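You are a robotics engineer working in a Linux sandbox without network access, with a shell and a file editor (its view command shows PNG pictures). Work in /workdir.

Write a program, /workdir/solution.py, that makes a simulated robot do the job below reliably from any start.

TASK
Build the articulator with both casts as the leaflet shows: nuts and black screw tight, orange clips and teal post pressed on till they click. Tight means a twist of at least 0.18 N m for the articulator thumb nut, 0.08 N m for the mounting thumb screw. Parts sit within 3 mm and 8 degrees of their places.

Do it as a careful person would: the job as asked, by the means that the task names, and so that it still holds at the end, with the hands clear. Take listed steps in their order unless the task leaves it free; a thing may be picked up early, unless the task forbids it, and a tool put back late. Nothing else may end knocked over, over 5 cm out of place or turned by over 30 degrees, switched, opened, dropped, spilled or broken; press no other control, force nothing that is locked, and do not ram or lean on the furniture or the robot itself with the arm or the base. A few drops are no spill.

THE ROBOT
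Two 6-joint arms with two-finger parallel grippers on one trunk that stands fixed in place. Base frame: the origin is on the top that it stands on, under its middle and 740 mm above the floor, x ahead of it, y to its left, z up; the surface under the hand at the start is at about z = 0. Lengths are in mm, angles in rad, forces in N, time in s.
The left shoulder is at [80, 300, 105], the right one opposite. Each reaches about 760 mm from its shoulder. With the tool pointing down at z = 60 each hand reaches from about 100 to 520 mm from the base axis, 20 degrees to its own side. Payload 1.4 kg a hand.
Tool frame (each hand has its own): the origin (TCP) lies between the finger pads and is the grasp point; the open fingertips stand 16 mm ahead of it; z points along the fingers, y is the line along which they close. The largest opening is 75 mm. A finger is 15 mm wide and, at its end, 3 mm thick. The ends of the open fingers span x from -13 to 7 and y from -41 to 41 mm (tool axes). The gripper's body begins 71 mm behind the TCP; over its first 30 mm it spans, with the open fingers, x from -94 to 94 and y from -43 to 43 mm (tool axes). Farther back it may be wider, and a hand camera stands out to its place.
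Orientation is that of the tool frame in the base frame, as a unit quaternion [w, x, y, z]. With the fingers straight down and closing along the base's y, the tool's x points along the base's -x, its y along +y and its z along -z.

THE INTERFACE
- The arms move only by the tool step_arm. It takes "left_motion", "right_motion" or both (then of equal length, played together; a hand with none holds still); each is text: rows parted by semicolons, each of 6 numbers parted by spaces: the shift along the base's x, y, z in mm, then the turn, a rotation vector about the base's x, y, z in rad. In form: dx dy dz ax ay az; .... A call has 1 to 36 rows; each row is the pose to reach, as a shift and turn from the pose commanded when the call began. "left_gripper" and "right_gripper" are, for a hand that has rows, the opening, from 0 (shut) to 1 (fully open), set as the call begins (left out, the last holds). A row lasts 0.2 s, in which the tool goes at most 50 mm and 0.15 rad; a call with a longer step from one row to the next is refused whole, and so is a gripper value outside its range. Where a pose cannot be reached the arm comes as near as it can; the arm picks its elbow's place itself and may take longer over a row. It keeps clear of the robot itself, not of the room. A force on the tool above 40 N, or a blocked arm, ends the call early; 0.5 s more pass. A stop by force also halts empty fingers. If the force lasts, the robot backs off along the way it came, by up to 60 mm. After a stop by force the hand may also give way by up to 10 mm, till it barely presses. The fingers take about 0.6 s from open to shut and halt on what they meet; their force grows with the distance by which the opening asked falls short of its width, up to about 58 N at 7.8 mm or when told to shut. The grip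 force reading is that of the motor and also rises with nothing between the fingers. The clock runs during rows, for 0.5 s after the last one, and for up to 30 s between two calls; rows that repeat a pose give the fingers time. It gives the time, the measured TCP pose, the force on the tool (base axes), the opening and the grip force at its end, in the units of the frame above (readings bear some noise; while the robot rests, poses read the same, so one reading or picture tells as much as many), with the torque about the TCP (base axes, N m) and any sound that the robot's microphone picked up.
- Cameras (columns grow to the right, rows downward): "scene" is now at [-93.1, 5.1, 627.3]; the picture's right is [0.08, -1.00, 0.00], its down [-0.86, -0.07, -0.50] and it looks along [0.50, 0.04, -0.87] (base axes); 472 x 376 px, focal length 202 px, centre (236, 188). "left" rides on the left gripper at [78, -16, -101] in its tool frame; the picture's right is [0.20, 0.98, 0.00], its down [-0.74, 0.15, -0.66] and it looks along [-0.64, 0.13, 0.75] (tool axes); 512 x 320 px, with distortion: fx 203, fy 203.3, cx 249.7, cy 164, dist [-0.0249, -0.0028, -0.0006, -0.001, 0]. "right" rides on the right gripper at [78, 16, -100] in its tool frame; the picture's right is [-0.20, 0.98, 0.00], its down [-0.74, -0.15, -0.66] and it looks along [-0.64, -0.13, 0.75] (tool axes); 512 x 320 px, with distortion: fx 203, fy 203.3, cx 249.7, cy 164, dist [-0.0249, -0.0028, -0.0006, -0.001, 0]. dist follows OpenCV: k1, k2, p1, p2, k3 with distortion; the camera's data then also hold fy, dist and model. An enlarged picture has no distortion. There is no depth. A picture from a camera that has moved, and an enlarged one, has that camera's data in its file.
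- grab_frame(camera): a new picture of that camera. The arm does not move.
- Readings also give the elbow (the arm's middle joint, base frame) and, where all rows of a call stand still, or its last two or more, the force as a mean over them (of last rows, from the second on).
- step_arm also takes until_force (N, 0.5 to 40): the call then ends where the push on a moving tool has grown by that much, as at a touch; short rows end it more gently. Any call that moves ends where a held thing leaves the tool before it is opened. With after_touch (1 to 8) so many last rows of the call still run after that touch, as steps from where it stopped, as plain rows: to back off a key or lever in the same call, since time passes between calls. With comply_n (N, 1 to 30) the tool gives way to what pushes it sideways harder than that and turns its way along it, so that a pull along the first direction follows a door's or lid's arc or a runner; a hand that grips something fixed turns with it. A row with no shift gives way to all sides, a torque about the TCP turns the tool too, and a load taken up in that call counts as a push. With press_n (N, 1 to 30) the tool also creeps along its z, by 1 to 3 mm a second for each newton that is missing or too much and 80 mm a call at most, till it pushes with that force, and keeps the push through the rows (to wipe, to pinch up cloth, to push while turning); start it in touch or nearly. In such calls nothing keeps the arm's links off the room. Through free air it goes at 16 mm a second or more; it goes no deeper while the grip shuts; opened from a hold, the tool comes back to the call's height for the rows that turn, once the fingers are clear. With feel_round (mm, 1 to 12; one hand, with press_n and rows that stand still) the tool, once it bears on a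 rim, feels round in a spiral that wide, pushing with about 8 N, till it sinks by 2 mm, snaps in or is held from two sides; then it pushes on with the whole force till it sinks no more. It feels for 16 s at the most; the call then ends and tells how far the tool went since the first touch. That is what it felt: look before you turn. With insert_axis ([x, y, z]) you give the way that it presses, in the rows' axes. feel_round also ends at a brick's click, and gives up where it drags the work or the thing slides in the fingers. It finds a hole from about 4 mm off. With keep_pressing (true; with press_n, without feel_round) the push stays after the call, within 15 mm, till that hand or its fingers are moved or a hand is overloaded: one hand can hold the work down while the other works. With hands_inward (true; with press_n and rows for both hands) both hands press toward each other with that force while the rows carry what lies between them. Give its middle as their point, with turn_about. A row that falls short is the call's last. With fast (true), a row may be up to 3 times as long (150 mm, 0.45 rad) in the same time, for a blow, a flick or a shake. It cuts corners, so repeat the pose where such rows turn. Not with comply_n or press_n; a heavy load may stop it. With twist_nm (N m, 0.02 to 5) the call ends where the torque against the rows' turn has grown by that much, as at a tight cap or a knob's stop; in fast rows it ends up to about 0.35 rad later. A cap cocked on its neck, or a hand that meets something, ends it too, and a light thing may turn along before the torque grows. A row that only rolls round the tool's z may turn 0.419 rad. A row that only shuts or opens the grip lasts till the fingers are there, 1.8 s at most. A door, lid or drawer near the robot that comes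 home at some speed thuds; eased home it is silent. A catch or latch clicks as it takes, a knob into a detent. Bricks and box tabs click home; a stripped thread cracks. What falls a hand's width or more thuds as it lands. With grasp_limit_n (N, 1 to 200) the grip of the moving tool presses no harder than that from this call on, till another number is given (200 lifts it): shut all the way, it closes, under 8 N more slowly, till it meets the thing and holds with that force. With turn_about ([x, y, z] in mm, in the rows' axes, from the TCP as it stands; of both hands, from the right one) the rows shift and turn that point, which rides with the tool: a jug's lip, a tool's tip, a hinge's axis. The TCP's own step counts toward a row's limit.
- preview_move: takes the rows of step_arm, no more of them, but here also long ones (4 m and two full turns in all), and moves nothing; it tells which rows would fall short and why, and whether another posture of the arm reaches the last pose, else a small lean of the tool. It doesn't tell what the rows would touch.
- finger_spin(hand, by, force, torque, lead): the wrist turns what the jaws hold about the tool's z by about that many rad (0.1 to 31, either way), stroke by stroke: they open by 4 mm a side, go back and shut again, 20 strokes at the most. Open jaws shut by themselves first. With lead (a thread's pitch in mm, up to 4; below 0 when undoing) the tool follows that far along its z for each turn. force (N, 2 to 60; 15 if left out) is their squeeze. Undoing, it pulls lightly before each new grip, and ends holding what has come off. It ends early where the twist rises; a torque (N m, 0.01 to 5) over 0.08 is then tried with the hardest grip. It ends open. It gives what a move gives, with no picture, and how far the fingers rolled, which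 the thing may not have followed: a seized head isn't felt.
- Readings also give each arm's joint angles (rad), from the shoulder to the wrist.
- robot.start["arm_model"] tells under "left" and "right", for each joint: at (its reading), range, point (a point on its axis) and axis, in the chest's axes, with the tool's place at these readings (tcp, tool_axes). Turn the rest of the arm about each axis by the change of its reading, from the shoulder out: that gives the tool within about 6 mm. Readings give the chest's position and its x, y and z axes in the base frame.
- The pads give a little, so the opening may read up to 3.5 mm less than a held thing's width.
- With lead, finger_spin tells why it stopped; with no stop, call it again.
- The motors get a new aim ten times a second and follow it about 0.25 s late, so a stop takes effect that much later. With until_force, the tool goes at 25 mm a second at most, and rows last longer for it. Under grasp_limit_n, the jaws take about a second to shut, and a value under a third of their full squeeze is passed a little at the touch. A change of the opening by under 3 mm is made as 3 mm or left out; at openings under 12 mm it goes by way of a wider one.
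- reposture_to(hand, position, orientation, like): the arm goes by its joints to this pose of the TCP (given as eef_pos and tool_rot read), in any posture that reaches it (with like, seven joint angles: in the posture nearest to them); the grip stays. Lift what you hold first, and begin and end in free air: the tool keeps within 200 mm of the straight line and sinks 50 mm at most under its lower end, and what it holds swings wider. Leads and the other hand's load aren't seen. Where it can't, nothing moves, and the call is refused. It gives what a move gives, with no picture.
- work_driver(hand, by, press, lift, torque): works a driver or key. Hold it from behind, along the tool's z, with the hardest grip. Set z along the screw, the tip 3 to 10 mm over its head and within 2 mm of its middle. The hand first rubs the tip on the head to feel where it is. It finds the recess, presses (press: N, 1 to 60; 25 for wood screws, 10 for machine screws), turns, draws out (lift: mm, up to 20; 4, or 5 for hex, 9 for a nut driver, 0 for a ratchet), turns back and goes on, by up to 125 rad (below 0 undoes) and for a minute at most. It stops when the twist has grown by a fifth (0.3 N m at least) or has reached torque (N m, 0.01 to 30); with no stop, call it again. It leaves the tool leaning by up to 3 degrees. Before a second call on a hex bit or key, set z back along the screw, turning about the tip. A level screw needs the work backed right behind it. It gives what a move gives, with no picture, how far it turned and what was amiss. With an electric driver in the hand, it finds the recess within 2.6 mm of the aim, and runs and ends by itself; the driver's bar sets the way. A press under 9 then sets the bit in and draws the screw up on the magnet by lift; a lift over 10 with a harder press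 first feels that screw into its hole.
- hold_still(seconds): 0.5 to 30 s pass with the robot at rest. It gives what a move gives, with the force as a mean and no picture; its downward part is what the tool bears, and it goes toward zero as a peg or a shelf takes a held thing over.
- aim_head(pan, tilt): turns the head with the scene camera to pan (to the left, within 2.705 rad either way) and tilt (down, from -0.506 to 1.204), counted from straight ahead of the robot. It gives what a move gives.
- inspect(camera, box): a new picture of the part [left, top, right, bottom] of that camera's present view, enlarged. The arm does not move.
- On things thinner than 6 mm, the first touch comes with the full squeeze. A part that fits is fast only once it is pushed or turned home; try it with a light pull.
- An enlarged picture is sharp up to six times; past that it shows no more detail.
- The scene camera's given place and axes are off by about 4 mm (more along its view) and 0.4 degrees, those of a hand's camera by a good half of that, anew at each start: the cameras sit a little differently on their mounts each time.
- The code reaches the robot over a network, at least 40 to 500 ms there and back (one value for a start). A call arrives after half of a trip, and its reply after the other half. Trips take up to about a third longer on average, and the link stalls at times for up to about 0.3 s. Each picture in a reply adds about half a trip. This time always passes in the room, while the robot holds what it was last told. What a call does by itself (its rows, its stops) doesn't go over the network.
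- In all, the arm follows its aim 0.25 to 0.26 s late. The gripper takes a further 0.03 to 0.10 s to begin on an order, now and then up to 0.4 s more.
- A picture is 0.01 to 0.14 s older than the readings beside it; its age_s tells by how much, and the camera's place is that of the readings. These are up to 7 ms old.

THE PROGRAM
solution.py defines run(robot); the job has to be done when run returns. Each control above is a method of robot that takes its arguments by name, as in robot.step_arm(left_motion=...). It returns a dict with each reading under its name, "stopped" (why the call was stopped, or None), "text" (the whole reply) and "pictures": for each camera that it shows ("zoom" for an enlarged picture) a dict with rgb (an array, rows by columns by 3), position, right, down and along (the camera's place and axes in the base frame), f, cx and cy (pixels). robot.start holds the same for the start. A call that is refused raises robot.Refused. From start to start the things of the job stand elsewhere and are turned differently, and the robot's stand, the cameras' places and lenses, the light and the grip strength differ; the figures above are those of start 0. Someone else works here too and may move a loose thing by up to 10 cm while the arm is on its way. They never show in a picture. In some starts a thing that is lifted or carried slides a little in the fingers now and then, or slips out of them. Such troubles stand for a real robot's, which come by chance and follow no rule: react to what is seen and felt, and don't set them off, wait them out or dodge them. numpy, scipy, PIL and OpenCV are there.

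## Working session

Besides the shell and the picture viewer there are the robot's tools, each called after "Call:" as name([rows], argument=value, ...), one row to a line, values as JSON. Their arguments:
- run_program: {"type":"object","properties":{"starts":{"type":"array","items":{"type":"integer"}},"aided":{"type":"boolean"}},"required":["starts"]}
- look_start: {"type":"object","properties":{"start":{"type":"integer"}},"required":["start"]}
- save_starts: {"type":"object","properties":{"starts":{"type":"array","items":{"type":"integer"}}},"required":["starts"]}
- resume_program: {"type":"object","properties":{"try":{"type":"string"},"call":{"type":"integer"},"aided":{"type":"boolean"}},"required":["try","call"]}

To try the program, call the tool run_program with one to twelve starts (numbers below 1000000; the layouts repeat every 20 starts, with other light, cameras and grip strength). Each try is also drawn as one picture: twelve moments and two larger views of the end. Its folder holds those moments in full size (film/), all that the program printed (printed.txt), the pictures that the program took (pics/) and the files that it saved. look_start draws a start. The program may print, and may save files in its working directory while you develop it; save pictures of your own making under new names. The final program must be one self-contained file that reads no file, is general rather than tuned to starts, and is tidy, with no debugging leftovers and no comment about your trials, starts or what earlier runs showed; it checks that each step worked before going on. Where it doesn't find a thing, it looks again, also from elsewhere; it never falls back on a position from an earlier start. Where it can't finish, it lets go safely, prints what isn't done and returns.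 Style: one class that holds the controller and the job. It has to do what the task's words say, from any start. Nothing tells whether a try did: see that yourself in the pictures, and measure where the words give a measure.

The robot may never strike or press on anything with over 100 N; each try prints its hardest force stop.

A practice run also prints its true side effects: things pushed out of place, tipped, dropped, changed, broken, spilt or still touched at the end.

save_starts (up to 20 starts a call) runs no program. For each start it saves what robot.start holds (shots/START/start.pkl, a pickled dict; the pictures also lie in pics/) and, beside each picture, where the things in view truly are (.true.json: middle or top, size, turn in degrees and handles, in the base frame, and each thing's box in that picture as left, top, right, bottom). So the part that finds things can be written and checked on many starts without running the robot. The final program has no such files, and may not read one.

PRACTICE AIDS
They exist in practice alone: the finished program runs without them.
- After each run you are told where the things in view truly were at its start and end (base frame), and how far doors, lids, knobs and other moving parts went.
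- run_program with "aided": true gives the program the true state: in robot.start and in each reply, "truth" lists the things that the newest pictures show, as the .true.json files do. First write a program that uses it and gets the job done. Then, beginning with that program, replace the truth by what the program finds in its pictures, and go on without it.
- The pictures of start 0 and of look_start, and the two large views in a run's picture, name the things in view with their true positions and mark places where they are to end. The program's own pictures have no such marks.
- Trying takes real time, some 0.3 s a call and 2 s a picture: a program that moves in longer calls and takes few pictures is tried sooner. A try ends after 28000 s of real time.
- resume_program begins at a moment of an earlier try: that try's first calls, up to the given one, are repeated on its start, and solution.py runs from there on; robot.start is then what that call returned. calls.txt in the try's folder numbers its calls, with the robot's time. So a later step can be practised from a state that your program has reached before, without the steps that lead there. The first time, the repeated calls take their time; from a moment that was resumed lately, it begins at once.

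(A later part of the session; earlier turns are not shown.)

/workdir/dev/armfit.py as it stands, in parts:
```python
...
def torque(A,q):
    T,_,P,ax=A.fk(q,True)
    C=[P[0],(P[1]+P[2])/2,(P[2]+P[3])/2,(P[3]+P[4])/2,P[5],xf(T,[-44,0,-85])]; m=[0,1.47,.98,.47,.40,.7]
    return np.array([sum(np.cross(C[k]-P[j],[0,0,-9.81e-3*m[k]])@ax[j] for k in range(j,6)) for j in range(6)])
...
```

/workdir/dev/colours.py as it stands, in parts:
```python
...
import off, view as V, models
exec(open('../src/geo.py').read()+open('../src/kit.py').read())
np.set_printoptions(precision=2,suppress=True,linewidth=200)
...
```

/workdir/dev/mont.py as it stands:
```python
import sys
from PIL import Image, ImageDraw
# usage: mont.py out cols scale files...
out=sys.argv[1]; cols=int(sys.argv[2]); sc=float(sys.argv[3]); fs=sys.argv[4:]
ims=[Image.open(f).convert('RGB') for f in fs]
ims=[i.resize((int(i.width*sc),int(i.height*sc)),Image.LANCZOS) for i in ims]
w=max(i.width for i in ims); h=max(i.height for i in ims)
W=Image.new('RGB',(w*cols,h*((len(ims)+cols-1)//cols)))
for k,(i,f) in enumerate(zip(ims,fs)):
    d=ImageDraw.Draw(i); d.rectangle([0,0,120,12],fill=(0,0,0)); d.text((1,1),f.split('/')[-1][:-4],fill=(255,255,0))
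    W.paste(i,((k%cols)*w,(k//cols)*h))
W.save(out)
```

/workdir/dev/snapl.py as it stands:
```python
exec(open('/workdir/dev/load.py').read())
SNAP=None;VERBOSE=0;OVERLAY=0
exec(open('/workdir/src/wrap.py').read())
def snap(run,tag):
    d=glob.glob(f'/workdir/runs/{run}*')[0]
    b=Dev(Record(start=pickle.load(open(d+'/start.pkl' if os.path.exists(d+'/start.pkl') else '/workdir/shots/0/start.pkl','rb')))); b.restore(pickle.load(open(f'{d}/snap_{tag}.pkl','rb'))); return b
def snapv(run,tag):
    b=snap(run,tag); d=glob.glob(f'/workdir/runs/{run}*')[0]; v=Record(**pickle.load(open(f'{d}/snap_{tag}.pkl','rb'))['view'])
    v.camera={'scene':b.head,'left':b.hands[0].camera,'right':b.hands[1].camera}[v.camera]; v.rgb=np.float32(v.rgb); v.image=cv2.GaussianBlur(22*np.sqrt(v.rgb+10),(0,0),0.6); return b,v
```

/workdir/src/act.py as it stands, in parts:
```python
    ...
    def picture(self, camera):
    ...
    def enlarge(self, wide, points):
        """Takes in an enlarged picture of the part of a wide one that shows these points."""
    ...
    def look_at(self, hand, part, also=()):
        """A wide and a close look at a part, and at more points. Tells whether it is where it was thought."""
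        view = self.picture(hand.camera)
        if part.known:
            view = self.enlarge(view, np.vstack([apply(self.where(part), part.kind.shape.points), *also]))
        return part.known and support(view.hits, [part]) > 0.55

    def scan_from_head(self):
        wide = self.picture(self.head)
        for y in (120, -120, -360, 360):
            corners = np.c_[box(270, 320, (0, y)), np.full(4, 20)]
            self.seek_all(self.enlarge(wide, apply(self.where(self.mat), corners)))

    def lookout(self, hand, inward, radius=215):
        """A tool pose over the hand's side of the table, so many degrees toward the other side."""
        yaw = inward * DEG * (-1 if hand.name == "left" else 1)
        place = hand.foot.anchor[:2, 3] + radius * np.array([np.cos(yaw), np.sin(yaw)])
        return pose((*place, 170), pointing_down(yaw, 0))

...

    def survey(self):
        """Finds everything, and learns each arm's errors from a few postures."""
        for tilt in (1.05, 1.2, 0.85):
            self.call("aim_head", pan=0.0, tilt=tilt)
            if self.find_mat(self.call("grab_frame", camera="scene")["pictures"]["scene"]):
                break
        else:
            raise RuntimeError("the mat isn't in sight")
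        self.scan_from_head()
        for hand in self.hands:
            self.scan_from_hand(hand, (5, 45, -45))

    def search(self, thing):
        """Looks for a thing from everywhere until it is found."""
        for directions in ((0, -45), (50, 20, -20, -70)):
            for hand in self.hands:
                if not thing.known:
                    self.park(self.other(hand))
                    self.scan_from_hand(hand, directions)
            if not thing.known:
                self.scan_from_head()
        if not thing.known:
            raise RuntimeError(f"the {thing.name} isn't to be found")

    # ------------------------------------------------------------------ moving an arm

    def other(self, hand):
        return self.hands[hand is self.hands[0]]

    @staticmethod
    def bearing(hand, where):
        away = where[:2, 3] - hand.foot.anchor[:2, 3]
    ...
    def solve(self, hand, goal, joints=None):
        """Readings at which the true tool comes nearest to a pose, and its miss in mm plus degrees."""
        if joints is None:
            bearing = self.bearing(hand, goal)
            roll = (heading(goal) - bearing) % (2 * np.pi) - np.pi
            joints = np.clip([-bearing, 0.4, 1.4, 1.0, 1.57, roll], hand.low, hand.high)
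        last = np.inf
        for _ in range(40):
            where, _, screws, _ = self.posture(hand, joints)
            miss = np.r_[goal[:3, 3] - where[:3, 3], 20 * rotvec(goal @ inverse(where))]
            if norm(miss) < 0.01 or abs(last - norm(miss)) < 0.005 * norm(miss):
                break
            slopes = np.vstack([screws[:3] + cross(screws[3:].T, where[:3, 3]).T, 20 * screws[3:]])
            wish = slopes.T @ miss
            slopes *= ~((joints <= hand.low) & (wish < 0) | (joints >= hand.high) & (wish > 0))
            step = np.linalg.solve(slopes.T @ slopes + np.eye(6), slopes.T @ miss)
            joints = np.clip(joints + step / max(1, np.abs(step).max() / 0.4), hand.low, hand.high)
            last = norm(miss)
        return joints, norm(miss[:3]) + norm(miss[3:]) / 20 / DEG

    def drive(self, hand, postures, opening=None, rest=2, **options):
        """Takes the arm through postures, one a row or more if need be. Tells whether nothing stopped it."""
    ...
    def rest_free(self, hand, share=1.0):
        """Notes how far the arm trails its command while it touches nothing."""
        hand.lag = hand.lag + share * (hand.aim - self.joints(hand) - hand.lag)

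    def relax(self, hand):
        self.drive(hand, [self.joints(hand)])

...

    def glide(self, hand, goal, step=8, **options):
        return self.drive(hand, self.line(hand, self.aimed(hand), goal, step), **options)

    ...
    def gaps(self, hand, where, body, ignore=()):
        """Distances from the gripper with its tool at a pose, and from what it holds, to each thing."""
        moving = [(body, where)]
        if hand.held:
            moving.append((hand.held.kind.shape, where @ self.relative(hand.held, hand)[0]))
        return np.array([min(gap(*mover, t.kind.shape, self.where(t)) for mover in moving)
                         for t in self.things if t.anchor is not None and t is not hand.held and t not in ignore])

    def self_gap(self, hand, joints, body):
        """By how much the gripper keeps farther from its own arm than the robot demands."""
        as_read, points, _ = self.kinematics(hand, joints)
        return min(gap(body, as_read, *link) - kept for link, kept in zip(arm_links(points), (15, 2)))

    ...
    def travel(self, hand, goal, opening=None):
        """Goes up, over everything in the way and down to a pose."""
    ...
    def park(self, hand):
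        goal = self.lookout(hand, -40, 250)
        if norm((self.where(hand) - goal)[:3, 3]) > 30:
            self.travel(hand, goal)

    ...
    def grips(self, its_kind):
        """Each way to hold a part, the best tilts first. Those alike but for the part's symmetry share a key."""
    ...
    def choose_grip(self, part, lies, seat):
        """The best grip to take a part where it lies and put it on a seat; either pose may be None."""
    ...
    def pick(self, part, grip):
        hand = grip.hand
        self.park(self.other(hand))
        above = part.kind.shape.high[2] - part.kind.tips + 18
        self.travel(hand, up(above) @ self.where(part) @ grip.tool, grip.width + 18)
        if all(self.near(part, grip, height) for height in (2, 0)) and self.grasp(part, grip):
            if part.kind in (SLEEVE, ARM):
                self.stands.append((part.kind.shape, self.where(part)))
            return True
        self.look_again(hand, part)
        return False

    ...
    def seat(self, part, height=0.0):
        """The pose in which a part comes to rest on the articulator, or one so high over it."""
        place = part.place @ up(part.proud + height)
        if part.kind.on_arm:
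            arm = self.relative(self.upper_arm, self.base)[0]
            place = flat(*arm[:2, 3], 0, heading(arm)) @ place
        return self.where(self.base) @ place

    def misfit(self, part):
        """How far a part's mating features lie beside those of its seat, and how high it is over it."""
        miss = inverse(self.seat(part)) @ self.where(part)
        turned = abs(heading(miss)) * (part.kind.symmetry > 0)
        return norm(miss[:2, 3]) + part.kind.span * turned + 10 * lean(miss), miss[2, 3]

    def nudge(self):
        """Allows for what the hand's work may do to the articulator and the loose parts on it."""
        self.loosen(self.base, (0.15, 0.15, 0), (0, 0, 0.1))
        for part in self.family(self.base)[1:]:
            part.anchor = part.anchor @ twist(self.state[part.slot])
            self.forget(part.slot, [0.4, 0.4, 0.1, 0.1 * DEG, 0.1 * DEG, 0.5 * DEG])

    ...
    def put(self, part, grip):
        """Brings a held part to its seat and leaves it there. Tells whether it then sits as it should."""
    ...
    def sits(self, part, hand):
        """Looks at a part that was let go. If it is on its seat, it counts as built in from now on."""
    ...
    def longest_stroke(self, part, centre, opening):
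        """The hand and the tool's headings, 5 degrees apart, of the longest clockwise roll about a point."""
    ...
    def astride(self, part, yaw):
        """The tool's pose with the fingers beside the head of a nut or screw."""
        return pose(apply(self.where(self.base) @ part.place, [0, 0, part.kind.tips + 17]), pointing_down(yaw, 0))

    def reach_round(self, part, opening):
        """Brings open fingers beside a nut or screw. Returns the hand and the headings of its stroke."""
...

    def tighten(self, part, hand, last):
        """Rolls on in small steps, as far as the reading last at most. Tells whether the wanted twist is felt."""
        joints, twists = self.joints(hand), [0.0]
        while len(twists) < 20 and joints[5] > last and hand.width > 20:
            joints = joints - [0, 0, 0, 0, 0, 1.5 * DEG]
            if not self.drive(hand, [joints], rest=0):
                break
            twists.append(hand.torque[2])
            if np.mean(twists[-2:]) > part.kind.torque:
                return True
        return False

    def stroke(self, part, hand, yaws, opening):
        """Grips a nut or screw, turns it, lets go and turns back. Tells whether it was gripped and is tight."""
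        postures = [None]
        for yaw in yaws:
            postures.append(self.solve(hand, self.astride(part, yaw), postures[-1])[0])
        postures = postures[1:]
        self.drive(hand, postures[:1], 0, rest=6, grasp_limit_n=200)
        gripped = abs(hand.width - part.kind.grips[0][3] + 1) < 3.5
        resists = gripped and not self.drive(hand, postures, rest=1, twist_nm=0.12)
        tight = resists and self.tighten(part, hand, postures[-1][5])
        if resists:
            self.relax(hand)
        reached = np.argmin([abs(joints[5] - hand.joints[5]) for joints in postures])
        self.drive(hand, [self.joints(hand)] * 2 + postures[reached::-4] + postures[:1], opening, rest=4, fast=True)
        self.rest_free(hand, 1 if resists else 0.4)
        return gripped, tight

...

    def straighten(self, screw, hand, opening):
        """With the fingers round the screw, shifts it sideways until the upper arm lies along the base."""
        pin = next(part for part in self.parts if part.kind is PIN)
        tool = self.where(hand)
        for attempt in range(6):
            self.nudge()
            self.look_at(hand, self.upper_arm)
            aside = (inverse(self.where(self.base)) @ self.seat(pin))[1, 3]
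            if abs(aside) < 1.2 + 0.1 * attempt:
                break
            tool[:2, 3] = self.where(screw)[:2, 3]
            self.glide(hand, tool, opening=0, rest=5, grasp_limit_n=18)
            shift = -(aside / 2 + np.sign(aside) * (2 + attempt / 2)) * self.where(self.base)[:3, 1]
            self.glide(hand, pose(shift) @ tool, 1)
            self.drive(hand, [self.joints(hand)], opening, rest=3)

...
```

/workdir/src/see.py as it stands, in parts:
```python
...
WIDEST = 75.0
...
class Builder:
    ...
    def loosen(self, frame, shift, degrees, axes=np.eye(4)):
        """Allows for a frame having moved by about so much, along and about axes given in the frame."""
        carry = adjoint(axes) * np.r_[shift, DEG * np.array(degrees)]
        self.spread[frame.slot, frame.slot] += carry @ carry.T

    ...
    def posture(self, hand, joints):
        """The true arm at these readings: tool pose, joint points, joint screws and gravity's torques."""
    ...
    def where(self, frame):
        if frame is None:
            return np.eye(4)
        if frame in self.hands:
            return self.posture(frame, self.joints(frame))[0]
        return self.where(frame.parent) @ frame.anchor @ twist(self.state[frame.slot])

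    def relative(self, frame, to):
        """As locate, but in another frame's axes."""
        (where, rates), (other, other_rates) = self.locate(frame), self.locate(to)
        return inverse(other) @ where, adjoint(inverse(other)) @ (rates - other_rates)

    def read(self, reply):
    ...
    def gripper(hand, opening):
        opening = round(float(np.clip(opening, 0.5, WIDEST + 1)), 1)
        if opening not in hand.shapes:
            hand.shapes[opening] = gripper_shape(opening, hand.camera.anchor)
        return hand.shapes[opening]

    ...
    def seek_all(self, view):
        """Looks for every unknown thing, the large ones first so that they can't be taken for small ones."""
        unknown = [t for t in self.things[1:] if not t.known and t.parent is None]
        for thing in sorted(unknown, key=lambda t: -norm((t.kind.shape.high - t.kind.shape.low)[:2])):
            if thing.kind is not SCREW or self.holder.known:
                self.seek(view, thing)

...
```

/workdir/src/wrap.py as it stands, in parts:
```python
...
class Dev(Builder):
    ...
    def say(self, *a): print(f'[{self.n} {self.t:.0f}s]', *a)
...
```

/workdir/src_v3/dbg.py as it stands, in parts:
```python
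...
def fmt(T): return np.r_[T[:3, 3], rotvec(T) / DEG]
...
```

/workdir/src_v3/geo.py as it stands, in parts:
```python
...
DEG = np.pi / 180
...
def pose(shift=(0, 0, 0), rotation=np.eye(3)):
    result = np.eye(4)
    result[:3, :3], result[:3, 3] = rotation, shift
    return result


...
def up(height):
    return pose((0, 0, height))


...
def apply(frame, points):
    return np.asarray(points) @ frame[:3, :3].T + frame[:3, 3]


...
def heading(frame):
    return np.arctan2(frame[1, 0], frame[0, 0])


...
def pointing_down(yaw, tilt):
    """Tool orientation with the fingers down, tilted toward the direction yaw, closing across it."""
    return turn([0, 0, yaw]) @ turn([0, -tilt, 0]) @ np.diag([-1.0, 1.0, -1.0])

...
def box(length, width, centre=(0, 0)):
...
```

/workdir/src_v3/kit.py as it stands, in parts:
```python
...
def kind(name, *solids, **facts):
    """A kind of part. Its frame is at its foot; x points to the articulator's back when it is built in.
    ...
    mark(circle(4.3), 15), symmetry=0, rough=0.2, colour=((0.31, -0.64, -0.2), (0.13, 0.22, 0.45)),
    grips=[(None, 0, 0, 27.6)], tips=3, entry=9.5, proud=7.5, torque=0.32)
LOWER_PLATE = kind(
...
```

```bash
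cd /workdir && cut -c1-170 runs/026_start23/printed.txt | head -64
```

```text
[221 534s] base [234.25  86.86  -0.24] T -0.02 wind 0.00 F [0.1, -0.4, 0.6] J6 115.5 w 41.8 off [ 0.7 -0.8 -0.7]
[222 536s] shut T -0.03 wind 0.07 F [1.5, -1.4, 0.8] J6 116.1 w 26.2 off [-0.  -0.4 -0.7]
[223 538s] pressed T 0.00 wind 0.09 F [1.9, 0.0, 6.7] J6 116.2 w 26.2 off [-0.3 -1.2 -1. ]
[224 547s] step_arm {'stopped': 'stopped in row 26 (left hand): the torque grew by the amount asked; the commanded pose is now the measured one'}
[225 547s] stroke False T -0.02 wind 0.00 F [0.6, -0.8, -0.5] J6 6.2 w 24.9 off [ 0.8 -2.  -1.8] [234.46  86.92  -0.08]
[229 554s] === depth 8 base [234.55  86.87  -0.08] T -0.03 wind 0.04 F [-0.2, 0.6, 0.2] J6 6.5 w 41.8 off [0.4 0.4 0.2]
[230 556s] shut T -0.02 wind 0.04 F [-0.8, 0.7, 0.5] J6 6.5 w 25.1 off [-0.1 -1.  -0.7]
[231 558s] pressed T -0.03 wind 0.04 F [2.2, -1.5, 6.3] J6 6.5 w 25.1 off [-0.  -1.1 -1.1]
[233 559s] 1 T 0.09 wind 0.22 F [-2.0, 1.5, 4.7] J6 6.2 w 25.1 off [-0.4 -1.3 -1. ] base [ 0.01 -0.39  0.04]
[235 560s] 2 T 0.12 wind 0.30 F [1.1, 0.6, 5.9] J6 5.4 w 25.1 off [-0.2 -0.7 -1. ] base [-0.03 -0.01  0.02]
[237 561s] 3 T 0.14 wind 0.37 F [1.9, -0.2, 6.9] J6 4.4 w 25.1 off [-0.2 -1.4 -1.3] base [-0.1  -0.16  0.04]
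[239 562s] 4 T 0.25 wind 0.41 F [2.4, -0.1, 6.0] J6 3.4 w 25.1 off [ 0.3 -1.  -1. ] base [-0.16 -0.11  0.03]
[241 564s] 5 T 0.34 wind 0.38 F [0.8, 1.4, 4.3] J6 1.9 w 25.1 off [-0.3 -1.  -1.4] base [-0.11 -0.21  0.05]
[243 565s] 6 T 0.20 wind 0.44 F [0.3, 0.1, 5.9] J6 0.9 w 25.1 off [-0.3 -0.9 -0.8] base [-0.35 -0.17  0.02]
[245 566s] 7 T 0.23 wind 0.47 F [-0.3, -0.5, 3.8] J6 -0.2 w 25.1 off [ 0.1 -0.7 -0.9] base [-0.29 -0.14 -0.  ]
[247 567s] 8 T 0.25 wind 0.50 F [-1.4, -0.1, 4.9] J6 -1.3 w 25.1 off [ 0.1 -0.7 -1.4] base [-0.23 -0.05  0.01]
[249 568s] 9 T 0.31 wind 0.51 F [0.7, 0.0, 6.2] J6 -2.6 w 25.1 off [-0.1 -1.2 -0.9] base [-0.39 -0.06 -0.04]
[251 570s] 10 T 0.31 wind 0.55 F [-1.4, 1.0, 4.3] J6 -3.6 w 25.1 off [ 0.1 -0.8 -1.4] base [-0.33 -0.04 -0.06]
[253 571s] 11 T 0.35 wind 0.55 F [-1.2, -0.6, 3.9] J6 -4.9 w 25.1 off [-0.2 -0.4 -1.3] base [-0.25  0.1  -0.04]
[255 572s] 12 T 0.36 wind 0.60 F [-1.2, -0.4, 5.4] J6 -6.0 w 25.1 off [ 0.2 -0.6 -1.3] base [-0.17  0.16 -0.03]
[259 580s] === depth 0 base [234.39  87.19  -0.12] T -0.02 wind -0.02 F [-0.3, 1.1, 0.2] J6 6.1 w 42.2 off [-0.1  0.1 -0.3]
[260 582s] shut T -0.04 wind -0.02 F [0.0, 1.7, 1.1] J6 6.1 w 26.4 off [-0.2 -0.  -0.4]
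[261 584s] pressed T -0.03 wind -0.02 F [0.7, 0.9, 0.7] J6 6.1 w 26.4 off [-0.2 -0.  -0.4]
[263 584s] 1 T 0.07 wind 0.18 F [-0.2, 1.3, -0.1] J6 5.9 w 26.4 off [-0.3 -0.1 -0.4] base [ 0.12 -0.31 -0.  ]
[265 586s] 2 T -0.05 wind 0.17 F [-0.5, 2.6, -1.1] J6 4.6 w 26.2 off [-0.3  0.3  0.1] base [ 0.03 -0.5   0.07]
[267 587s] 3 T -0.02 wind 0.13 F [-0.2, -0.6, 0.4] J6 3.1 w 26.0 off [ 0.4 -0.1 -0.1] base [-0.04 -0.26  0.04]
[269 588s] 4 T -0.02 wind 0.11 F [1.7, -2.4, 2.2] J6 1.6 w 25.8 off [ 0.9 -0.5 -0.4] base [-0.05 -0.14  0.05]
[271 589s] 5 T -0.09 wind 0.07 F [1.1, -0.1, 2.5] J6 0.1 w 25.6 off [ 0.4 -0.6 -0.7] base [-0.27 -0.34  0.04]
[273 590s] 6 T -0.24 wind -0.11 F [0.7, 1.4, 0.3] J6 -2.2 w 25.1 off [ 0.5 -0.8 -0.4] base [-0.29 -0.35  0.05]
[275 592s] 7 T -0.05 wind 0.03 F [0.6, -0.4, 0.4] J6 -2.7 w 25.1 off [ 0.7 -0.7 -0.4] base [-0.23 -0.15  0.07]
[277 593s] 8 T 0.10 wind 0.15 F [-2.2, -0.1, -1.1] J6 -3.3 w 25.1 off [ 1.  -0.5 -0.4] base [-0.09  0.01  0.05]
[279 594s] 9 T 0.15 wind 0.24 F [0.4, -1.9, 1.3] J6 -4.1 w 24.9 off [ 1.1 -1.8 -0.6] base [-0.17 -0.22  0.07]
[281 595s] 10 T 0.20 wind 0.32 F [1.8, 0.2, 1.7] J6 -4.9 w 24.9 off [ 1.5 -1.3 -0.6] base [-0.11 -0.19  0.07]
[283 596s] 11 T 0.33 wind 0.47 F [-0.8, 2.0, -1.8] J6 -5.4 w 24.9 off [ 1.  -1.3 -0.2] base [-0.11 -0.27  0.09]
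[285 598s] 12 T 0.52 wind 0.58 F [0.4, -0.1, -1.0] J6 -6.1 w 24.9 off [ 0.9 -2.  -0.3] base [-0.12 -0.17  0.06]
[289 605s] === depth 4 base [234.44  87.2   -0.09] T -0.02 wind -0.03 F [-0.6, 0.1, 1.2] J6 6.1 w 41.8 off [-0.7 -0.1 -0.7]
[290 608s] shut T -0.06 wind -0.02 F [-0.5, 0.9, 0.9] J6 6.1 w 26.4 off [-0.3 -0.1 -1. ]
[291 609s] pressed T -0.03 wind -0.03 F [1.1, -1.1, 4.2] J6 6.1 w 26.4 off [ 0.   0.4 -1.5]
[293 610s] 1 T 0.05 wind 0.13 F [1.1, 0.8, 2.2] J6 5.7 w 26.4 off [-0.2  0.2 -1.2] base [0.06 0.18 0.01]
[295 611s] 2 T 0.05 wind 0.16 F [-1.1, -0.1, 1.9] J6 4.5 w 26.2 off [-0.2 -0.4 -1.5] base [-0.02 -0.3   0.05]
[297 612s] 3 T 0.10 wind 0.08 F [2.5, -0.4, 5.2] J6 2.8 w 26.0 off [ 0.5 -0.1 -1.1] base [-0.12 -0.12  0.02]
[299 614s] 4 T -0.01 wind 0.10 F [0.2, 1.1, 3.3] J6 1.6 w 25.8 off [ 0.6 -0.2 -1.7] base [-0.05 -0.12  0.06]
[301 615s] 5 T -0.07 wind -0.04 F [-2.3, -0.6, -0.1] J6 -0.5 w 25.6 off [ 0.9  0.5 -1.4] base [-0.17  0.13  0.03]
[303 616s] 6 T -0.23 wind -0.12 F [0.6, -2.2, 3.5] J6 -2.3 w 25.3 off [ 1.7 -1.1 -1.3] base [-0.25 -0.11  0.03]
[305 617s] 7 T -0.04 wind -0.02 F [2.3, -2.1, 4.9] J6 -3.0 w 25.1 off [ 1.6 -1.1 -0.8] base [-0.29 -0.03  0.02]
[307 618s] 8 T 0.04 wind 0.07 F [-0.2, -0.3, 2.4] J6 -3.7 w 25.1 off [ 1.6 -0.6 -1.3] base [-0.25  0.12  0.04]
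[309 620s] 9 T 0.20 wind 0.23 F [-2.9, 0.2, 0.0] J6 -4.2 w 24.9 off [ 1.1 -0.6 -1.1] base [-0.23  0.06  0.04]
[311 621s] 10 T 0.19 wind 0.29 F [-0.5, 1.2, 1.9] J6 -5.1 w 24.9 off [ 1.6 -1.7 -1.3] base [-0.11  0.01  0.04]
[313 622s] 11 T 0.29 wind 0.42 F [1.3, 1.6, 2.7] J6 -5.7 w 24.9 off [ 1.7 -1.5 -1.3] base [-0.09  0.15  0.03]
[315 623s] 12 T 0.42 wind 0.56 F [-0.1, -1.0, 2.3] J6 -6.2 w 24.9 off [ 1.6 -1.8 -1.3] base [-0.13  0.15  0.04]
[319 631s] === depth 14 base [234.31  87.42  -0.04] T -0.01 wind -0.06 F [-0.7, 0.0, -0.6] J6 5.9 w 41.8 off [ 0.1 -0.3 -1.4]
[320 634s] shut T -0.03 wind -0.06 F [-0.6, -0.1, 0.4] J6 5.9 w 26.4 off [ 0.7  0.4 -1.5]
[321 635s] pressed T -0.03 wind -0.08 F [2.3, -0.8, 9.5] J6 5.8 w 26.4 off [ 0.8  0.4 -2.3]
[323 636s] 1 T 0.03 wind 0.12 F [1.7, -0.4, 8.6] J6 5.6 w 26.4 off [ 0.3 -0.4 -2.3] base [ 0.25 -0.07 -0.01]
[325 637s] 2 T 0.07 wind 0.13 F [1.6, -1.4, 9.6] J6 4.4 w 26.2 off [ 0.1 -0.7 -2.6] base [ 0.24  0.02 -0.02]
[327 638s] 3 T 0.02 wind 0.11 F [0.9, -0.6, 9.4] J6 3.0 w 26.0 off [ 0.3 -0.4 -2.6] base [ 0.13 -0.05 -0.01]
[329 639s] 4 T 0.00 wind 0.03 F [1.2, -1.1, 9.9] J6 1.2 w 25.8 off [ 0.6 -0.3 -2.5] base [ 0.05 -0.02  0.01]
[331 640s] 5 T -0.05 wind -0.01 F [1.8, -1.8, 9.9] J6 -0.3 w 25.6 off [ 0.8 -0.4 -2.5] base [-0.03 -0.07  0.01]
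[333 642s] 6 T -0.14 wind -0.06 F [0.2, 0.1, 10.2] J6 -1.9 w 25.3 off [ 1.2 -0.9 -2.6] base [ 0.02 -0.34 -0.  ]
[335 643s] 7 T -0.09 wind -0.05 F [1.8, 0.1, 9.1] J6 -3.1 w 25.1 off [ 1.5 -0.8 -2.4] base [-0.07 -0.18 -0.01]
[337 644s] 8 T -0.01 wind 0.11 F [0.2, 1.2, 8.4] J6 -3.5 w 25.1 off [ 1.1 -0.9 -2.6] base [-0.14 -0.2  -0.02]
[339 645s] 9 T 0.11 wind 0.21 F [-0.7, 0.2, 7.0] J6 -4.2 w 24.9 off [ 1.1 -1.  -2.6] base [-0.02 -0.08 -0.02]
[341 646s] 10 T 0.25 wind 0.31 F [-1.1, 0.6, 6.6] J6 -5.0 w 24.9 off [ 1.1 -1.5 -2.5] base [-0.03 -0.2  -0.02]
[343 648s] 11 T 0.35 wind 0.39 F [2.8, -2.2, 10.8] J6 -5.8 w 24.9 off [ 1.4 -1.4 -2.2] base [-0.08 -0.01 -0.03]
```

```bash
cd /workdir && python3 - <<'E'
s=open('src/act.py').read()
a=s.index('    def tighten(self'); b=s.index('    def straighten(self')
new='''    def rolling(self, part, hand, yaws, depth):
        """Postures that roll the tool about a nut or screw, bearing down on it so that the base keeps its hold."""
        postures = [None]
        for yaw in yaws:
            postures.append(self.solve(hand, up(-depth) @ self.astride(part, yaw), postures[-1])[0])
        return postures[1:]

    def clamp(self, part, hand, yaw):
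        """Shuts the fingers hard on a nut or screw. Tells whether they hold it."""
        self.drive(hand, self.rolling(part, hand, [yaw], 0), 0, rest=6, grasp_limit_n=200)
        return abs(hand.width - part.kind.grips[0][3] + 1) < 3.5

    def spin(self, part, hand, yaws):
        """Turns a clamped nut or screw by one stroke. Tells whether it resisted."""
        return not self.drive(hand, self.rolling(part, hand, yaws[:1] * 2 + yaws, 7), rest=1, twist_nm=0.12)

    def tighten(self, part, hand, yaw):
        """Turns a clamped nut or screw in small steps while the base stays put. Tells whether the wanted twist
        was felt."""
        facing, twists = heading(self.where(self.base)), [0.0]
        for joints in self.rolling(part, hand, yaw - DEG * np.arange(0, 36, 1.2), 7):
            if not self.drive(hand, [joints], rest=0):
                break
            twists.append(hand.torque[2])
            if min(twists[-2:]) > part.kind.torque:
                return True
            if len(twists) % 3 == 0:
                self.loosen(self.base, (0.7, 0.7, 0), (0, 0, 1))
                self.picture(hand.camera)
                if not self.base.known or np.cos(heading(self.where(self.base)) - facing) < np.cos(1.5 * DEG):
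                    break
        return False

    def turn_back(self, part, hand, yaws, opening):
        """Lets go of a nut or screw, rolls back to where a stroke begins and looks how far down it is."""
        self.relax(hand)
        postures = self.rolling(part, hand, yaws, 0)
        reached = np.argmin([abs(joints[5] - hand.joints[5]) for joints in postures])
        postures = [self.joints(hand)] * 2 + postures[reached::-4] + postures[:1]
        if self.drive(hand, postures, opening, rest=4, fast=True):
            self.rest_free(hand, 0.4 if reached > len(yaws) - 3 else 1)
        self.nudge()
        self.loosen(part, (0, 0, 0.7), (0, 0, 0))
        self.look_at(hand, part)

    def screw_down(self, part):
        """Turns a nut or screw until it is snug on its seat, and then tight. Tells whether it got so."""
        opening = part.kind.grips[0][3] + 14
        for _ in range(3):
            (hand, yaws), snug = self.reach_round(part, opening), False
            for _ in range(6 + 700 // len(yaws)):
                if not (self.base.known and self.clamp(part, hand, yaws[0])):
                    break
                resisted = self.tighten(part, hand, yaws[0]) if snug else self.spin(part, hand, yaws)
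                self.turn_back(part, hand, yaws, opening)
                down = resisted and self.misfit(part)[1] + part.proud < 2
                if down and snug:
                    part.proud = 0.0
                    if part.kind.on_arm:
                        self.straighten(part, hand, opening)
                    return self.sits(part, hand)
                snug = down
            self.glide(hand, up(28) @ self.where(hand), opening=opening)
        return False

'''
s=s[:a]+new+s[b:]
open('src/act.py','w').write(s)
s=open('src/kit.py').read()
s=s.replace("proud=7.5, torque=0.32","proud=7.5, torque=0.3")
open('src/kit.py','w').write(s)
s=open('src/wrap.py').read()
a=s.index('    def stroke(self'); b=s.index('    def glide(self')
s=s[:a]+'''    def turn_back(self, part, hand, yaws, opening):
        super().turn_back(part, hand, yaws, opening)
        self.say('  stroke: part z', round(self.relative(part, self.base)[0][2, 3], 1), 'tool off', (self.where(hand) - self.astride(part, 0))[:3, 3].round(1), 'base', fmt(self.where(self.base))[[0, 1, 5]])
    def tighten(self, part, hand, last):
        n = self.n; r = super().tighten(part, hand, last)
        L = [l[2] for l in self.log[n - self.n:] if l[0] == 'step_arm']
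        self.say('  TIGHTEN', r, [l[hand.name + '_ft_torque'][2] for l in L], 'J6', round((L[-1][hand.name + '_joint angles'][6] - L[0][hand.name + '_joint angles'][6]) / DEG, 1), 'w', L[0][hand.name + '_gripper_width'], hand.width); return r
'''+s[b:]
open('src/wrap.py','w').write(s)
E
grep -h "unknown" runs/024_start2*/printed.txt; grep -hE "SEARCH|found" runs/024_start21/printed.txt; ls runs/024_start21/pics | head -40; cat dev/load.py
```

```text
[29 69s] unknown ['wax bite (9)', 'thumb screw (17)']
[29 70s] unknown ['holder', 'wax bite (9)', 'upper arm (12)', 'thumb screw (17)']
[27 60s] unknown ['holder', 'wax bite (9)', 'thumb screw (17)']
[434 861s] SEARCH wax bite (9)
[438 878s]   found thumb screw (17) [239.1 458.   18.5   0.    0.   -0.5]
[445 895s]   found upper plate (11) [ 344.8 -254.7    8.     0.    -0.     3.9]
[485 971s]   found wax bite (9) [ 180.  -399.8    8.     0.     0.    -1.2]
[492 988s]   found wax bite (9) [ 182.5 -399.9    8.     0.     0.    -0.3]
000_left.json
000_left.png
000_right.json
000_right.png
000_scene.json
000_scene.png
002_scene.json
002_scene.png
003_scene.json
003_scene.png
004_zoom.json
004_zoom.png
005_zoom.json
005_zoom.png
007_zoom.json
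007_zoom.png
008_zoom.json
008_zoom.png
013_left.json
013_left.png
014_zoom.json
014_zoom.png
017_left.json
017_left.png
018_zoom.json
018_zoom.png
022_left.json
022_left.png
023_zoom.json
023_zoom.png
027_right.json
027_right.png
028_zoom.json
028_zoom.png
031_right.json
031_right.png
032_zoom.json
032_zoom.png
036_right.json
036_right.png
import pickle,sys,time,os,json,glob
exec(''.join(open(f'/workdir/src/{n}.py').read() for n in('geo','kit','see','act','dbg') if os.path.exists(f'/workdir/src/{n}.py')))
```

```bash
cd /workdir && ls runs/024_start21/pics | grep png | sed -n 10,30p | tr '\n' ' '; python3 dev/mont.py /tmp/m.png 3 1 runs/024_start21/pics/027_right.png runs/024_start21/pics/028_zoom.png runs/024_start21/pics/036_right.png runs/024_start21/pics/037_zoom.png runs/024_start21/ov_0488.jpg runs/024_start21/ov_0489.jpg
```

```text
013_left.png 014_zoom.png 017_left.png 018_zoom.png 022_left.png 023_zoom.png 027_right.png 028_zoom.png 031_right.png 032_zoom.png 036_right.png 037_zoom.png 042_left.png 043_zoom.png 045_left.png 046_zoom.png 050_left.png 051_zoom.png 056_left.png 057_zoom.png 059_left.png 
```

View /tmp/m.png

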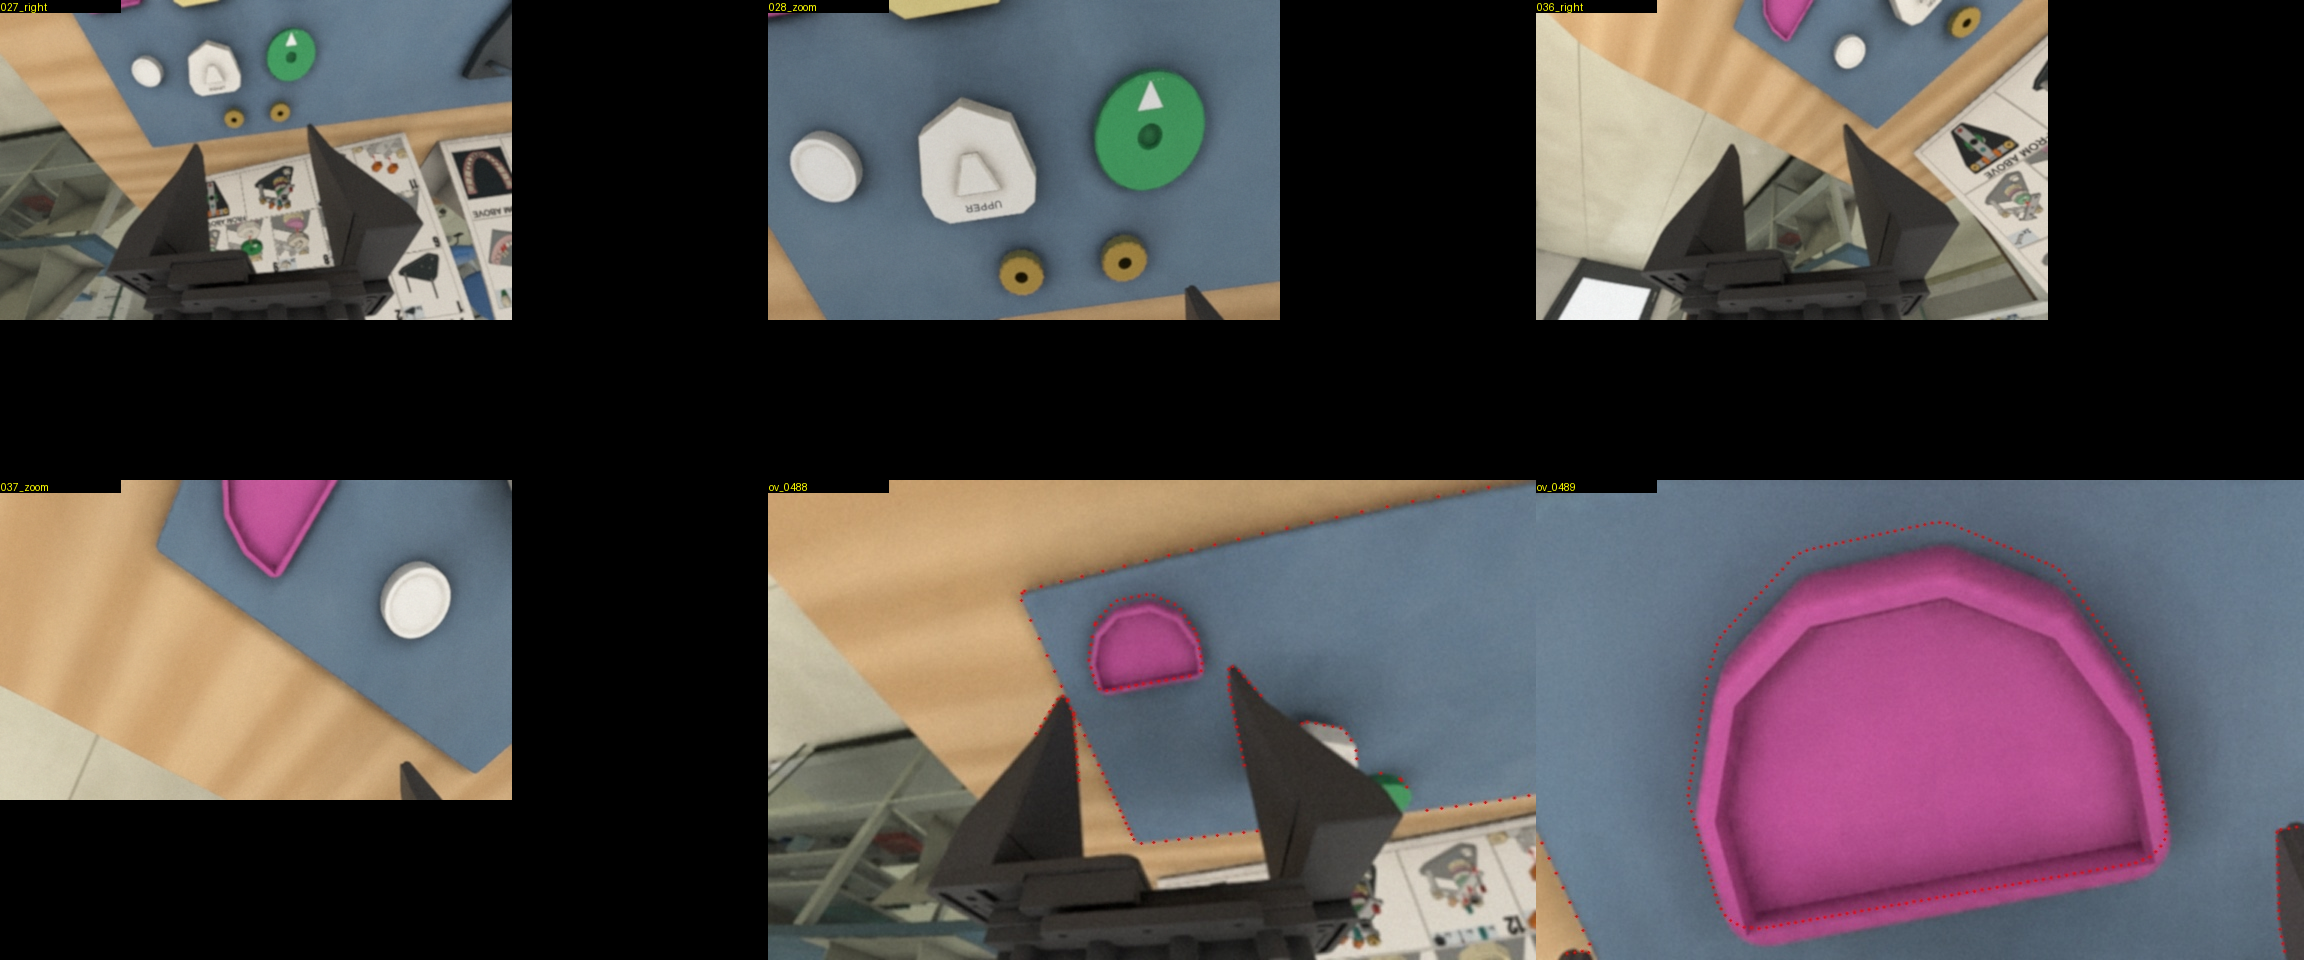

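```bash
cd /workdir && python3 - <<'E'
s=open('src/act.py').read()
a=s.index('    def lookout(self'); b=s.index('    def survey(self')
new='''    def lookout(self, hand, bearing, facing, radius=215):
        """A tool pose over the hand's side of the table. Both angles are degrees toward the other side."""
        bearing, facing = np.array([bearing, facing]) * (-DEG if hand.name == "left" else DEG)
        place = hand.foot.anchor[:2, 3] + radius * np.array([np.cos(bearing), np.sin(bearing)])
        return pose((*place, 170), pointing_down(facing, 0))

    def scan_from_hand(self, hand, bearing, facing):
        self.travel(hand, self.lookout(hand, bearing, facing), None if hand.held else WIDEST)
        wide = self.picture(hand.camera)
        if wide.good:
            self.seek_all(wide)
        if wide.good and not all(t.known for t in self.things):
            below = box(210, 150, (0, self.relative(hand, self.mat)[0][1, 3]))
            self.seek_all(self.enlarge(wide, apply(self.where(self.mat), np.c_[below, np.full(4, 15)])))

'''
s=s[:a]+new+s[b:]
s=s.replace('''        for hand in self.hands:
            self.scan_from_hand(hand, (5, 45, -45))
''','''        for hand in self.hands:
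            for angles in ((5, 5), (45, 70), (0, 90), (-25, -90)):
                self.scan_from_hand(hand, *angles)
            self.park(hand)
''')
a=s.index('    def search(self'); b=s.index('    # ------------------------------------------------------------------ moving an arm')
s=s[:a]+'''    def search(self, thing):
        """Looks for a thing from everywhere until it is found, first from the side where it last was."""
        if thing.known:
            return
        hands = self.hands[::-1 if thing.anchor is not None and thing.anchor[1, 3] < 0 else 1]
        for lookouts in (((-25, -90), (0, 90), (40, 90)), ((20, -70), (0, 0), (55, 55), (-45, -45), (-30, 60))):
            for hand in hands:
                self.park(self.other(hand))
                for angles in lookouts:
                    self.scan_from_hand(hand, *angles)
                    if thing.known:
                        return
            self.park(hands[1])
            self.scan_from_head()
            if thing.known:
                return
        raise RuntimeError(f"the {thing.name} isn't to be found")

'''+s[b:]
s=s.replace("goal = self.lookout(hand, -40, 250)","goal = self.lookout(hand, -40, -40, 250)")
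s=s.replace('''        self.travel(hand, up(above) @ self.where(part) @ grip.tool, grip.width + 18)
        if all(''','''        self.travel(hand, up(above) @ self.where(part) @ grip.tool, grip.width + 18)
        self.loosen(part, (1.5, 1.5, 0), (0, 0, 2))
        if all(''')
open('src/act.py','w').write(s)
E
cat > /tmp/t.py <<'E'
exec(open('/workdir/dev/snapl.py').read())
b=snap('024_start21',0)
for h in b.hands:
    for ang in ((5,5),(45,70),(0,90),(-25,-90),(40,90),(20,-70),(0,0),(55,55),(-45,-45),(-30,60)):
        g=b.lookout(h,*ang); j,m=b.solve(h,g); print(h.name,ang,g[:3,3].round(),(j/DEG).round(),round(m,1),round(b.self_gap(h,j,b.gripper(h,75))),b.gaps(h,b.posture(h,j)[0],b.gripper(h,75)).min().round())
E
python3 /tmp/t.py
```

```text
left (5, 5) [274. 281. 170.] [ 5. -3. 96. 86. 90. -0.] 1.5 35 50.0
left (45, 70) [212. 148. 170.] [ 48.  -4.  97.  86.  90. -22.] 1.6 35 50.0
left (0, 90) [275. 300. 170.] [ 12. -12. 105.  86.  91. -79.] 2.6 35 50.0
left (-25, -90) [255. 391. 170.] [-35.  -8. 101.  86.  90.  55.] 2.0 35 50.0
left (40, 90) [225. 162. 170.] [ 47.  -6.  99.  86.  90. -43.] 1.7 35 50.0
left (20, -70) [262. 226. 170.] [  8. -12. 105.  86.  90.  78.] 2.6 35 50.0
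left (0, 0) [275. 300. 170.] [-0. -3. 96. 86. 90. -0.] 1.5 35 50.0
left (55, 55) [183. 124. 170.] [54. -3. 96. 86. 90. -1.] 1.6 35 50.0
left (-45, -45) [212. 452. 170.] [-45.  -3.  97.  86.  91.   0.] 1.6 35 50.0
left (-30, 60) [246. 408. 170.] [-18. -12. 105.  86.  91. -78.] 2.7 35 50.0
right (5, 5) [ 274. -281.  170.] [ 6. -1. 95. 86. 92. -0.] 2.7 35 50.0
right (45, 70) [ 212. -148.  170.] [ 48.  -3.  97.  86.  92. -23.] 2.7 35 50.0
right (0, 90) [ 275. -300.  170.] [-47. -12. 151.  86.   7. 116.] 108.7 9 50.0
right (-25, -90) [ 255. -391.  170.] [-31.  -7. 101.  86.  92.  57.] 2.9 35 50.0
right (40, 90) [ 225. -162.  170.] [-10. -12. 153.  86.   4. 116.] 130.2 5 50.0
right (20, -70) [ 262. -226.  170.] [  9. -10. 104.  86.  91.  77.] 3.2 35 50.0
right (0, 0) [ 275. -300.  170.] [ 1. -1. 96. 86. 92. -0.] 2.7 35 50.0
right (55, 55) [ 183. -124.  170.] [54. -3. 96. 86. 91. -3.] 2.7 35 50.0
right (-45, -45) [ 212. -452.  170.] [-41.  -2.  97.  86.  92.   2.] 2.7 35 50.0
right (-30, 60) [ 246. -408.  170.] [-15. -10. 104.  86.  93. -77.] 3.3 35 50.0
```

```bash
cd /workdir && cat > /tmp/t2.py <<'E'
exec(open('/workdir/dev/snapl.py').read())
b=snap('024_start21',0)
for h in b.hands: print(h.name,h.axes.round(2),h.low/DEG,h.high/DEG,h.zero/DEG, h.tool[:3,2], h.foot.anchor[:3,3])
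E
python3 /tmp/t2.py
```

```text
left [[ 0.    0.   -1.  ]
 [ 0.01  1.    0.  ]
 [ 0.01  1.    0.  ]
 [ 0.01  1.    0.  ]
 [ 1.   -0.01 -0.02]
 [ 0.02  0.    1.  ]] [-145.71  -85.71    4.29  -85.71    4.29 -115.71] [170.71 115.71 172.71  85.71 175.71 115.71] [ 0.39 25.67 75.32 80.18 89.71  0.41] [-0.02 -0.   -1.  ] [ 60.1 300.   64. ]
right [[ 0.    0.    1.  ]
 [-0.01  1.    0.  ]
 [-0.01  1.    0.  ]
 [-0.01  1.    0.  ]
 [-1.   -0.01  0.04]
 [-0.04  0.01 -1.  ]] [-145.71  -85.71    4.29  -85.71    4.29 -115.71] [170.71 115.71 172.71  85.71 175.71 115.71] [ 0.34 26.49 72.78 83.06 89.63  0.38] [-0.04  0.01 -1.  ] [  60.1 -300.    64. ]
```

```bash
cd /workdir && python3 - <<'E'
s=open('src/act.py').read()
s=s.replace("joints = np.clip([-bearing, 0.4, 1.4, 1.0, 1.57, roll], hand.low, hand.high)",
"joints = [bearing * hand.axes[0, 2], 0.4, 1.4, 1.0, 1.57, roll * hand.axes[5, 2]]\n            joints = np.clip(joints, hand.low, hand.high)")
open('src/act.py','w').write(s)
E
python3 /tmp/t.py | grep right; cat > /tmp/t3.py <<'E'
exec(open('/workdir/dev/snapl.py').read())
for k in range(17):
    b=snap('024_start21',k); p=b.parts[k]
    if p.known: b.choose_grip(p,b.where(p),b.seat(p))
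for k in (3,4):
    b=snap('024_start21',k+1); p=b.parts[k]; t=time.time(); b.longest_stroke(p,b.astride(p,0)[:3,3],41.6); print(time.time()-t)
b=snap('024_start21','end'); p=b.parts[16]; b.longest_stroke(p,b.astride(p,0)[:3,3],40.4)
E
python3 /tmp/t3.py; grep -h " grip " runs/024_start21/printed.txt
```

```text
right (5, 5) [ 274. -281.  170.] [ 6. -1. 95. 86. 92. -0.] 2.7 35 50.0
right (45, 70) [ 212. -148.  170.] [ 48.  -3.  97.  86.  92. -23.] 2.7 35 50.0
right (0, 90) [ 275. -300.  170.] [ 13. -10. 104.  86.  92. -79.] 3.2 35 50.0
right (-25, -90) [ 255. -391.  170.] [-31.  -7. 101.  86.  92.  57.] 2.9 35 50.0
right (40, 90) [ 225. -162.  170.] [ 47.  -5.  99.  86.  92. -45.] 2.8 35 50.0
right (20, -70) [ 262. -226.  170.] [  9. -10. 104.  86.  91.  77.] 3.2 35 50.0
right (0, 0) [ 275. -300.  170.] [ 1. -1. 96. 86. 92. -0.] 2.7 35 50.0
right (55, 55) [ 183. -124.  170.] [54. -3. 96. 86. 91. -3.] 2.7 35 50.0
right (-45, -45) [ 212. -452.  170.] [-41.  -2.  97.  86.  92.   2.] 2.7 35 50.0
right (-30, 60) [ 246. -408.  170.] [-15. -10. 104.  86.  93. -77.] 3.3 35 50.0
[29 0s] grip sleeve (1) left yaw -16 tilt 20 cost 1.9 2.1s take seat
[55 0s] grip sleeve (2) left yaw -16 tilt 15 cost 1.4 1.5s take seat
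[81 0s] grip bridge (3) left yaw -1 tilt 5 cost 7.6 0.2s take seat
[110 0s] grip thumb nut (4) right yaw 15 tilt 25 cost 4.2 3.1s take seat
[239 0s] grip thumb nut (5) right yaw 0 tilt 20 cost 2.3 2.0s take seat
[329 0s] grip lower plate (6) right yaw 0 tilt 20 cost 5.9 1.4s take seat
[361 0s] grip pin table (7) right yaw -30 tilt 15 cost 5.2 2.0s take seat
[386 0s] no grip lower cast (8) 0.4s
[516 0s] grip upper cast (10) right yaw 60 tilt 15 cost 2.3 0.4s take seat
[541 0s] grip upper plate (11) right yaw 18 tilt 20 cost 5.1 1.8s take seat
[569 0s] grip upper arm (12) left yaw -1 tilt 10 cost 7.0 0.1s take seat
[599 0s] grip clip (13) left yaw 0 tilt 5 cost 9.6 0.1s take seat
[632 0s] grip clip (14) left yaw 0 tilt 20 cost 3.9 0.1s take seat
[666 0s] grip post (15) left yaw 14 tilt 15 cost 2.1 0.9s take seat
[694 0s] grip incisal pin (16) left yaw 45 tilt 25 cost 4.7 1.3s take seat
[727 0s] grip thumb screw (17) left yaw 60 tilt 15 cost 1.8 1.7s take seat
[239 0s] stroke left 88 -152
0.7332010269165039
[329 0s] stroke left 72 -168
0.844796895980835
[866 0s] stroke left -61 -171
[29 69s] grip sleeve (1) left yaw -16 tilt 20 cost 1.9 2.3s take seat
[55 116s] grip sleeve (2) left yaw -16 tilt 15 cost 1.4 2.1s take seat
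[81 161s] grip bridge (3) left yaw -1 tilt 5 cost 7.6 0.3s take seat
[110 207s] grip thumb nut (4) right yaw 15 tilt 25 cost 4.2 3.5s take seat
[239 471s] grip thumb nut (5) right yaw 0 tilt 20 cost 2.3 2.2s take seat
[329 679s] grip lower plate (6) right yaw 0 tilt 20 cost 5.9 1.5s take seat
[361 733s] grip pin table (7) right yaw -30 tilt 15 cost 5.2 3.1s take seat
[386 778s] no grip lower cast (8) 0.5s
[386 778s] grip lower cast (8) right yaw -60 tilt 0 cost 4.0 0.4s take 
[386 778s] grip lower cast (8) left yaw -1 tilt 20 cost 2.9 0.7s  seat
[406 818s] grip lower cast (8) right yaw -1 tilt 20 cost 4.7 1.1s take seat
[486 971s] grip wax bite (9) right yaw -1 tilt 0 cost 21.6 0.3s take seat
[492 988s] grip wax bite (9) right yaw 0 tilt 5 cost 12.0 0.3s take seat
[516 1024s] grip upper cast (10) right yaw 60 tilt 15 cost 2.3 0.5s take seat
[541 1066s] grip upper plate (11) right yaw 18 tilt 20 cost 5.1 2.4s take seat
[569 1111s] grip upper arm (12) left yaw -1 tilt 10 cost 7.0 0.1s take seat
[599 1161s] grip clip (13) left yaw 0 tilt 5 cost 9.6 0.1s take seat
[632 1208s] grip clip (14) left yaw 0 tilt 20 cost 3.9 0.1s take seat
[666 1256s] grip post (15) left yaw 14 tilt 15 cost 2.1 0.9s take seat
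[694 1297s] grip incisal pin (16) left yaw 45 tilt 25 cost 4.7 1.2s take seat
[727 1354s] grip thumb screw (17) left yaw 60 tilt 15 cost 1.8 2.0s take seat
```

```bash
cd /workdir && python3 dev/make.py
```

```text
(no output)
```

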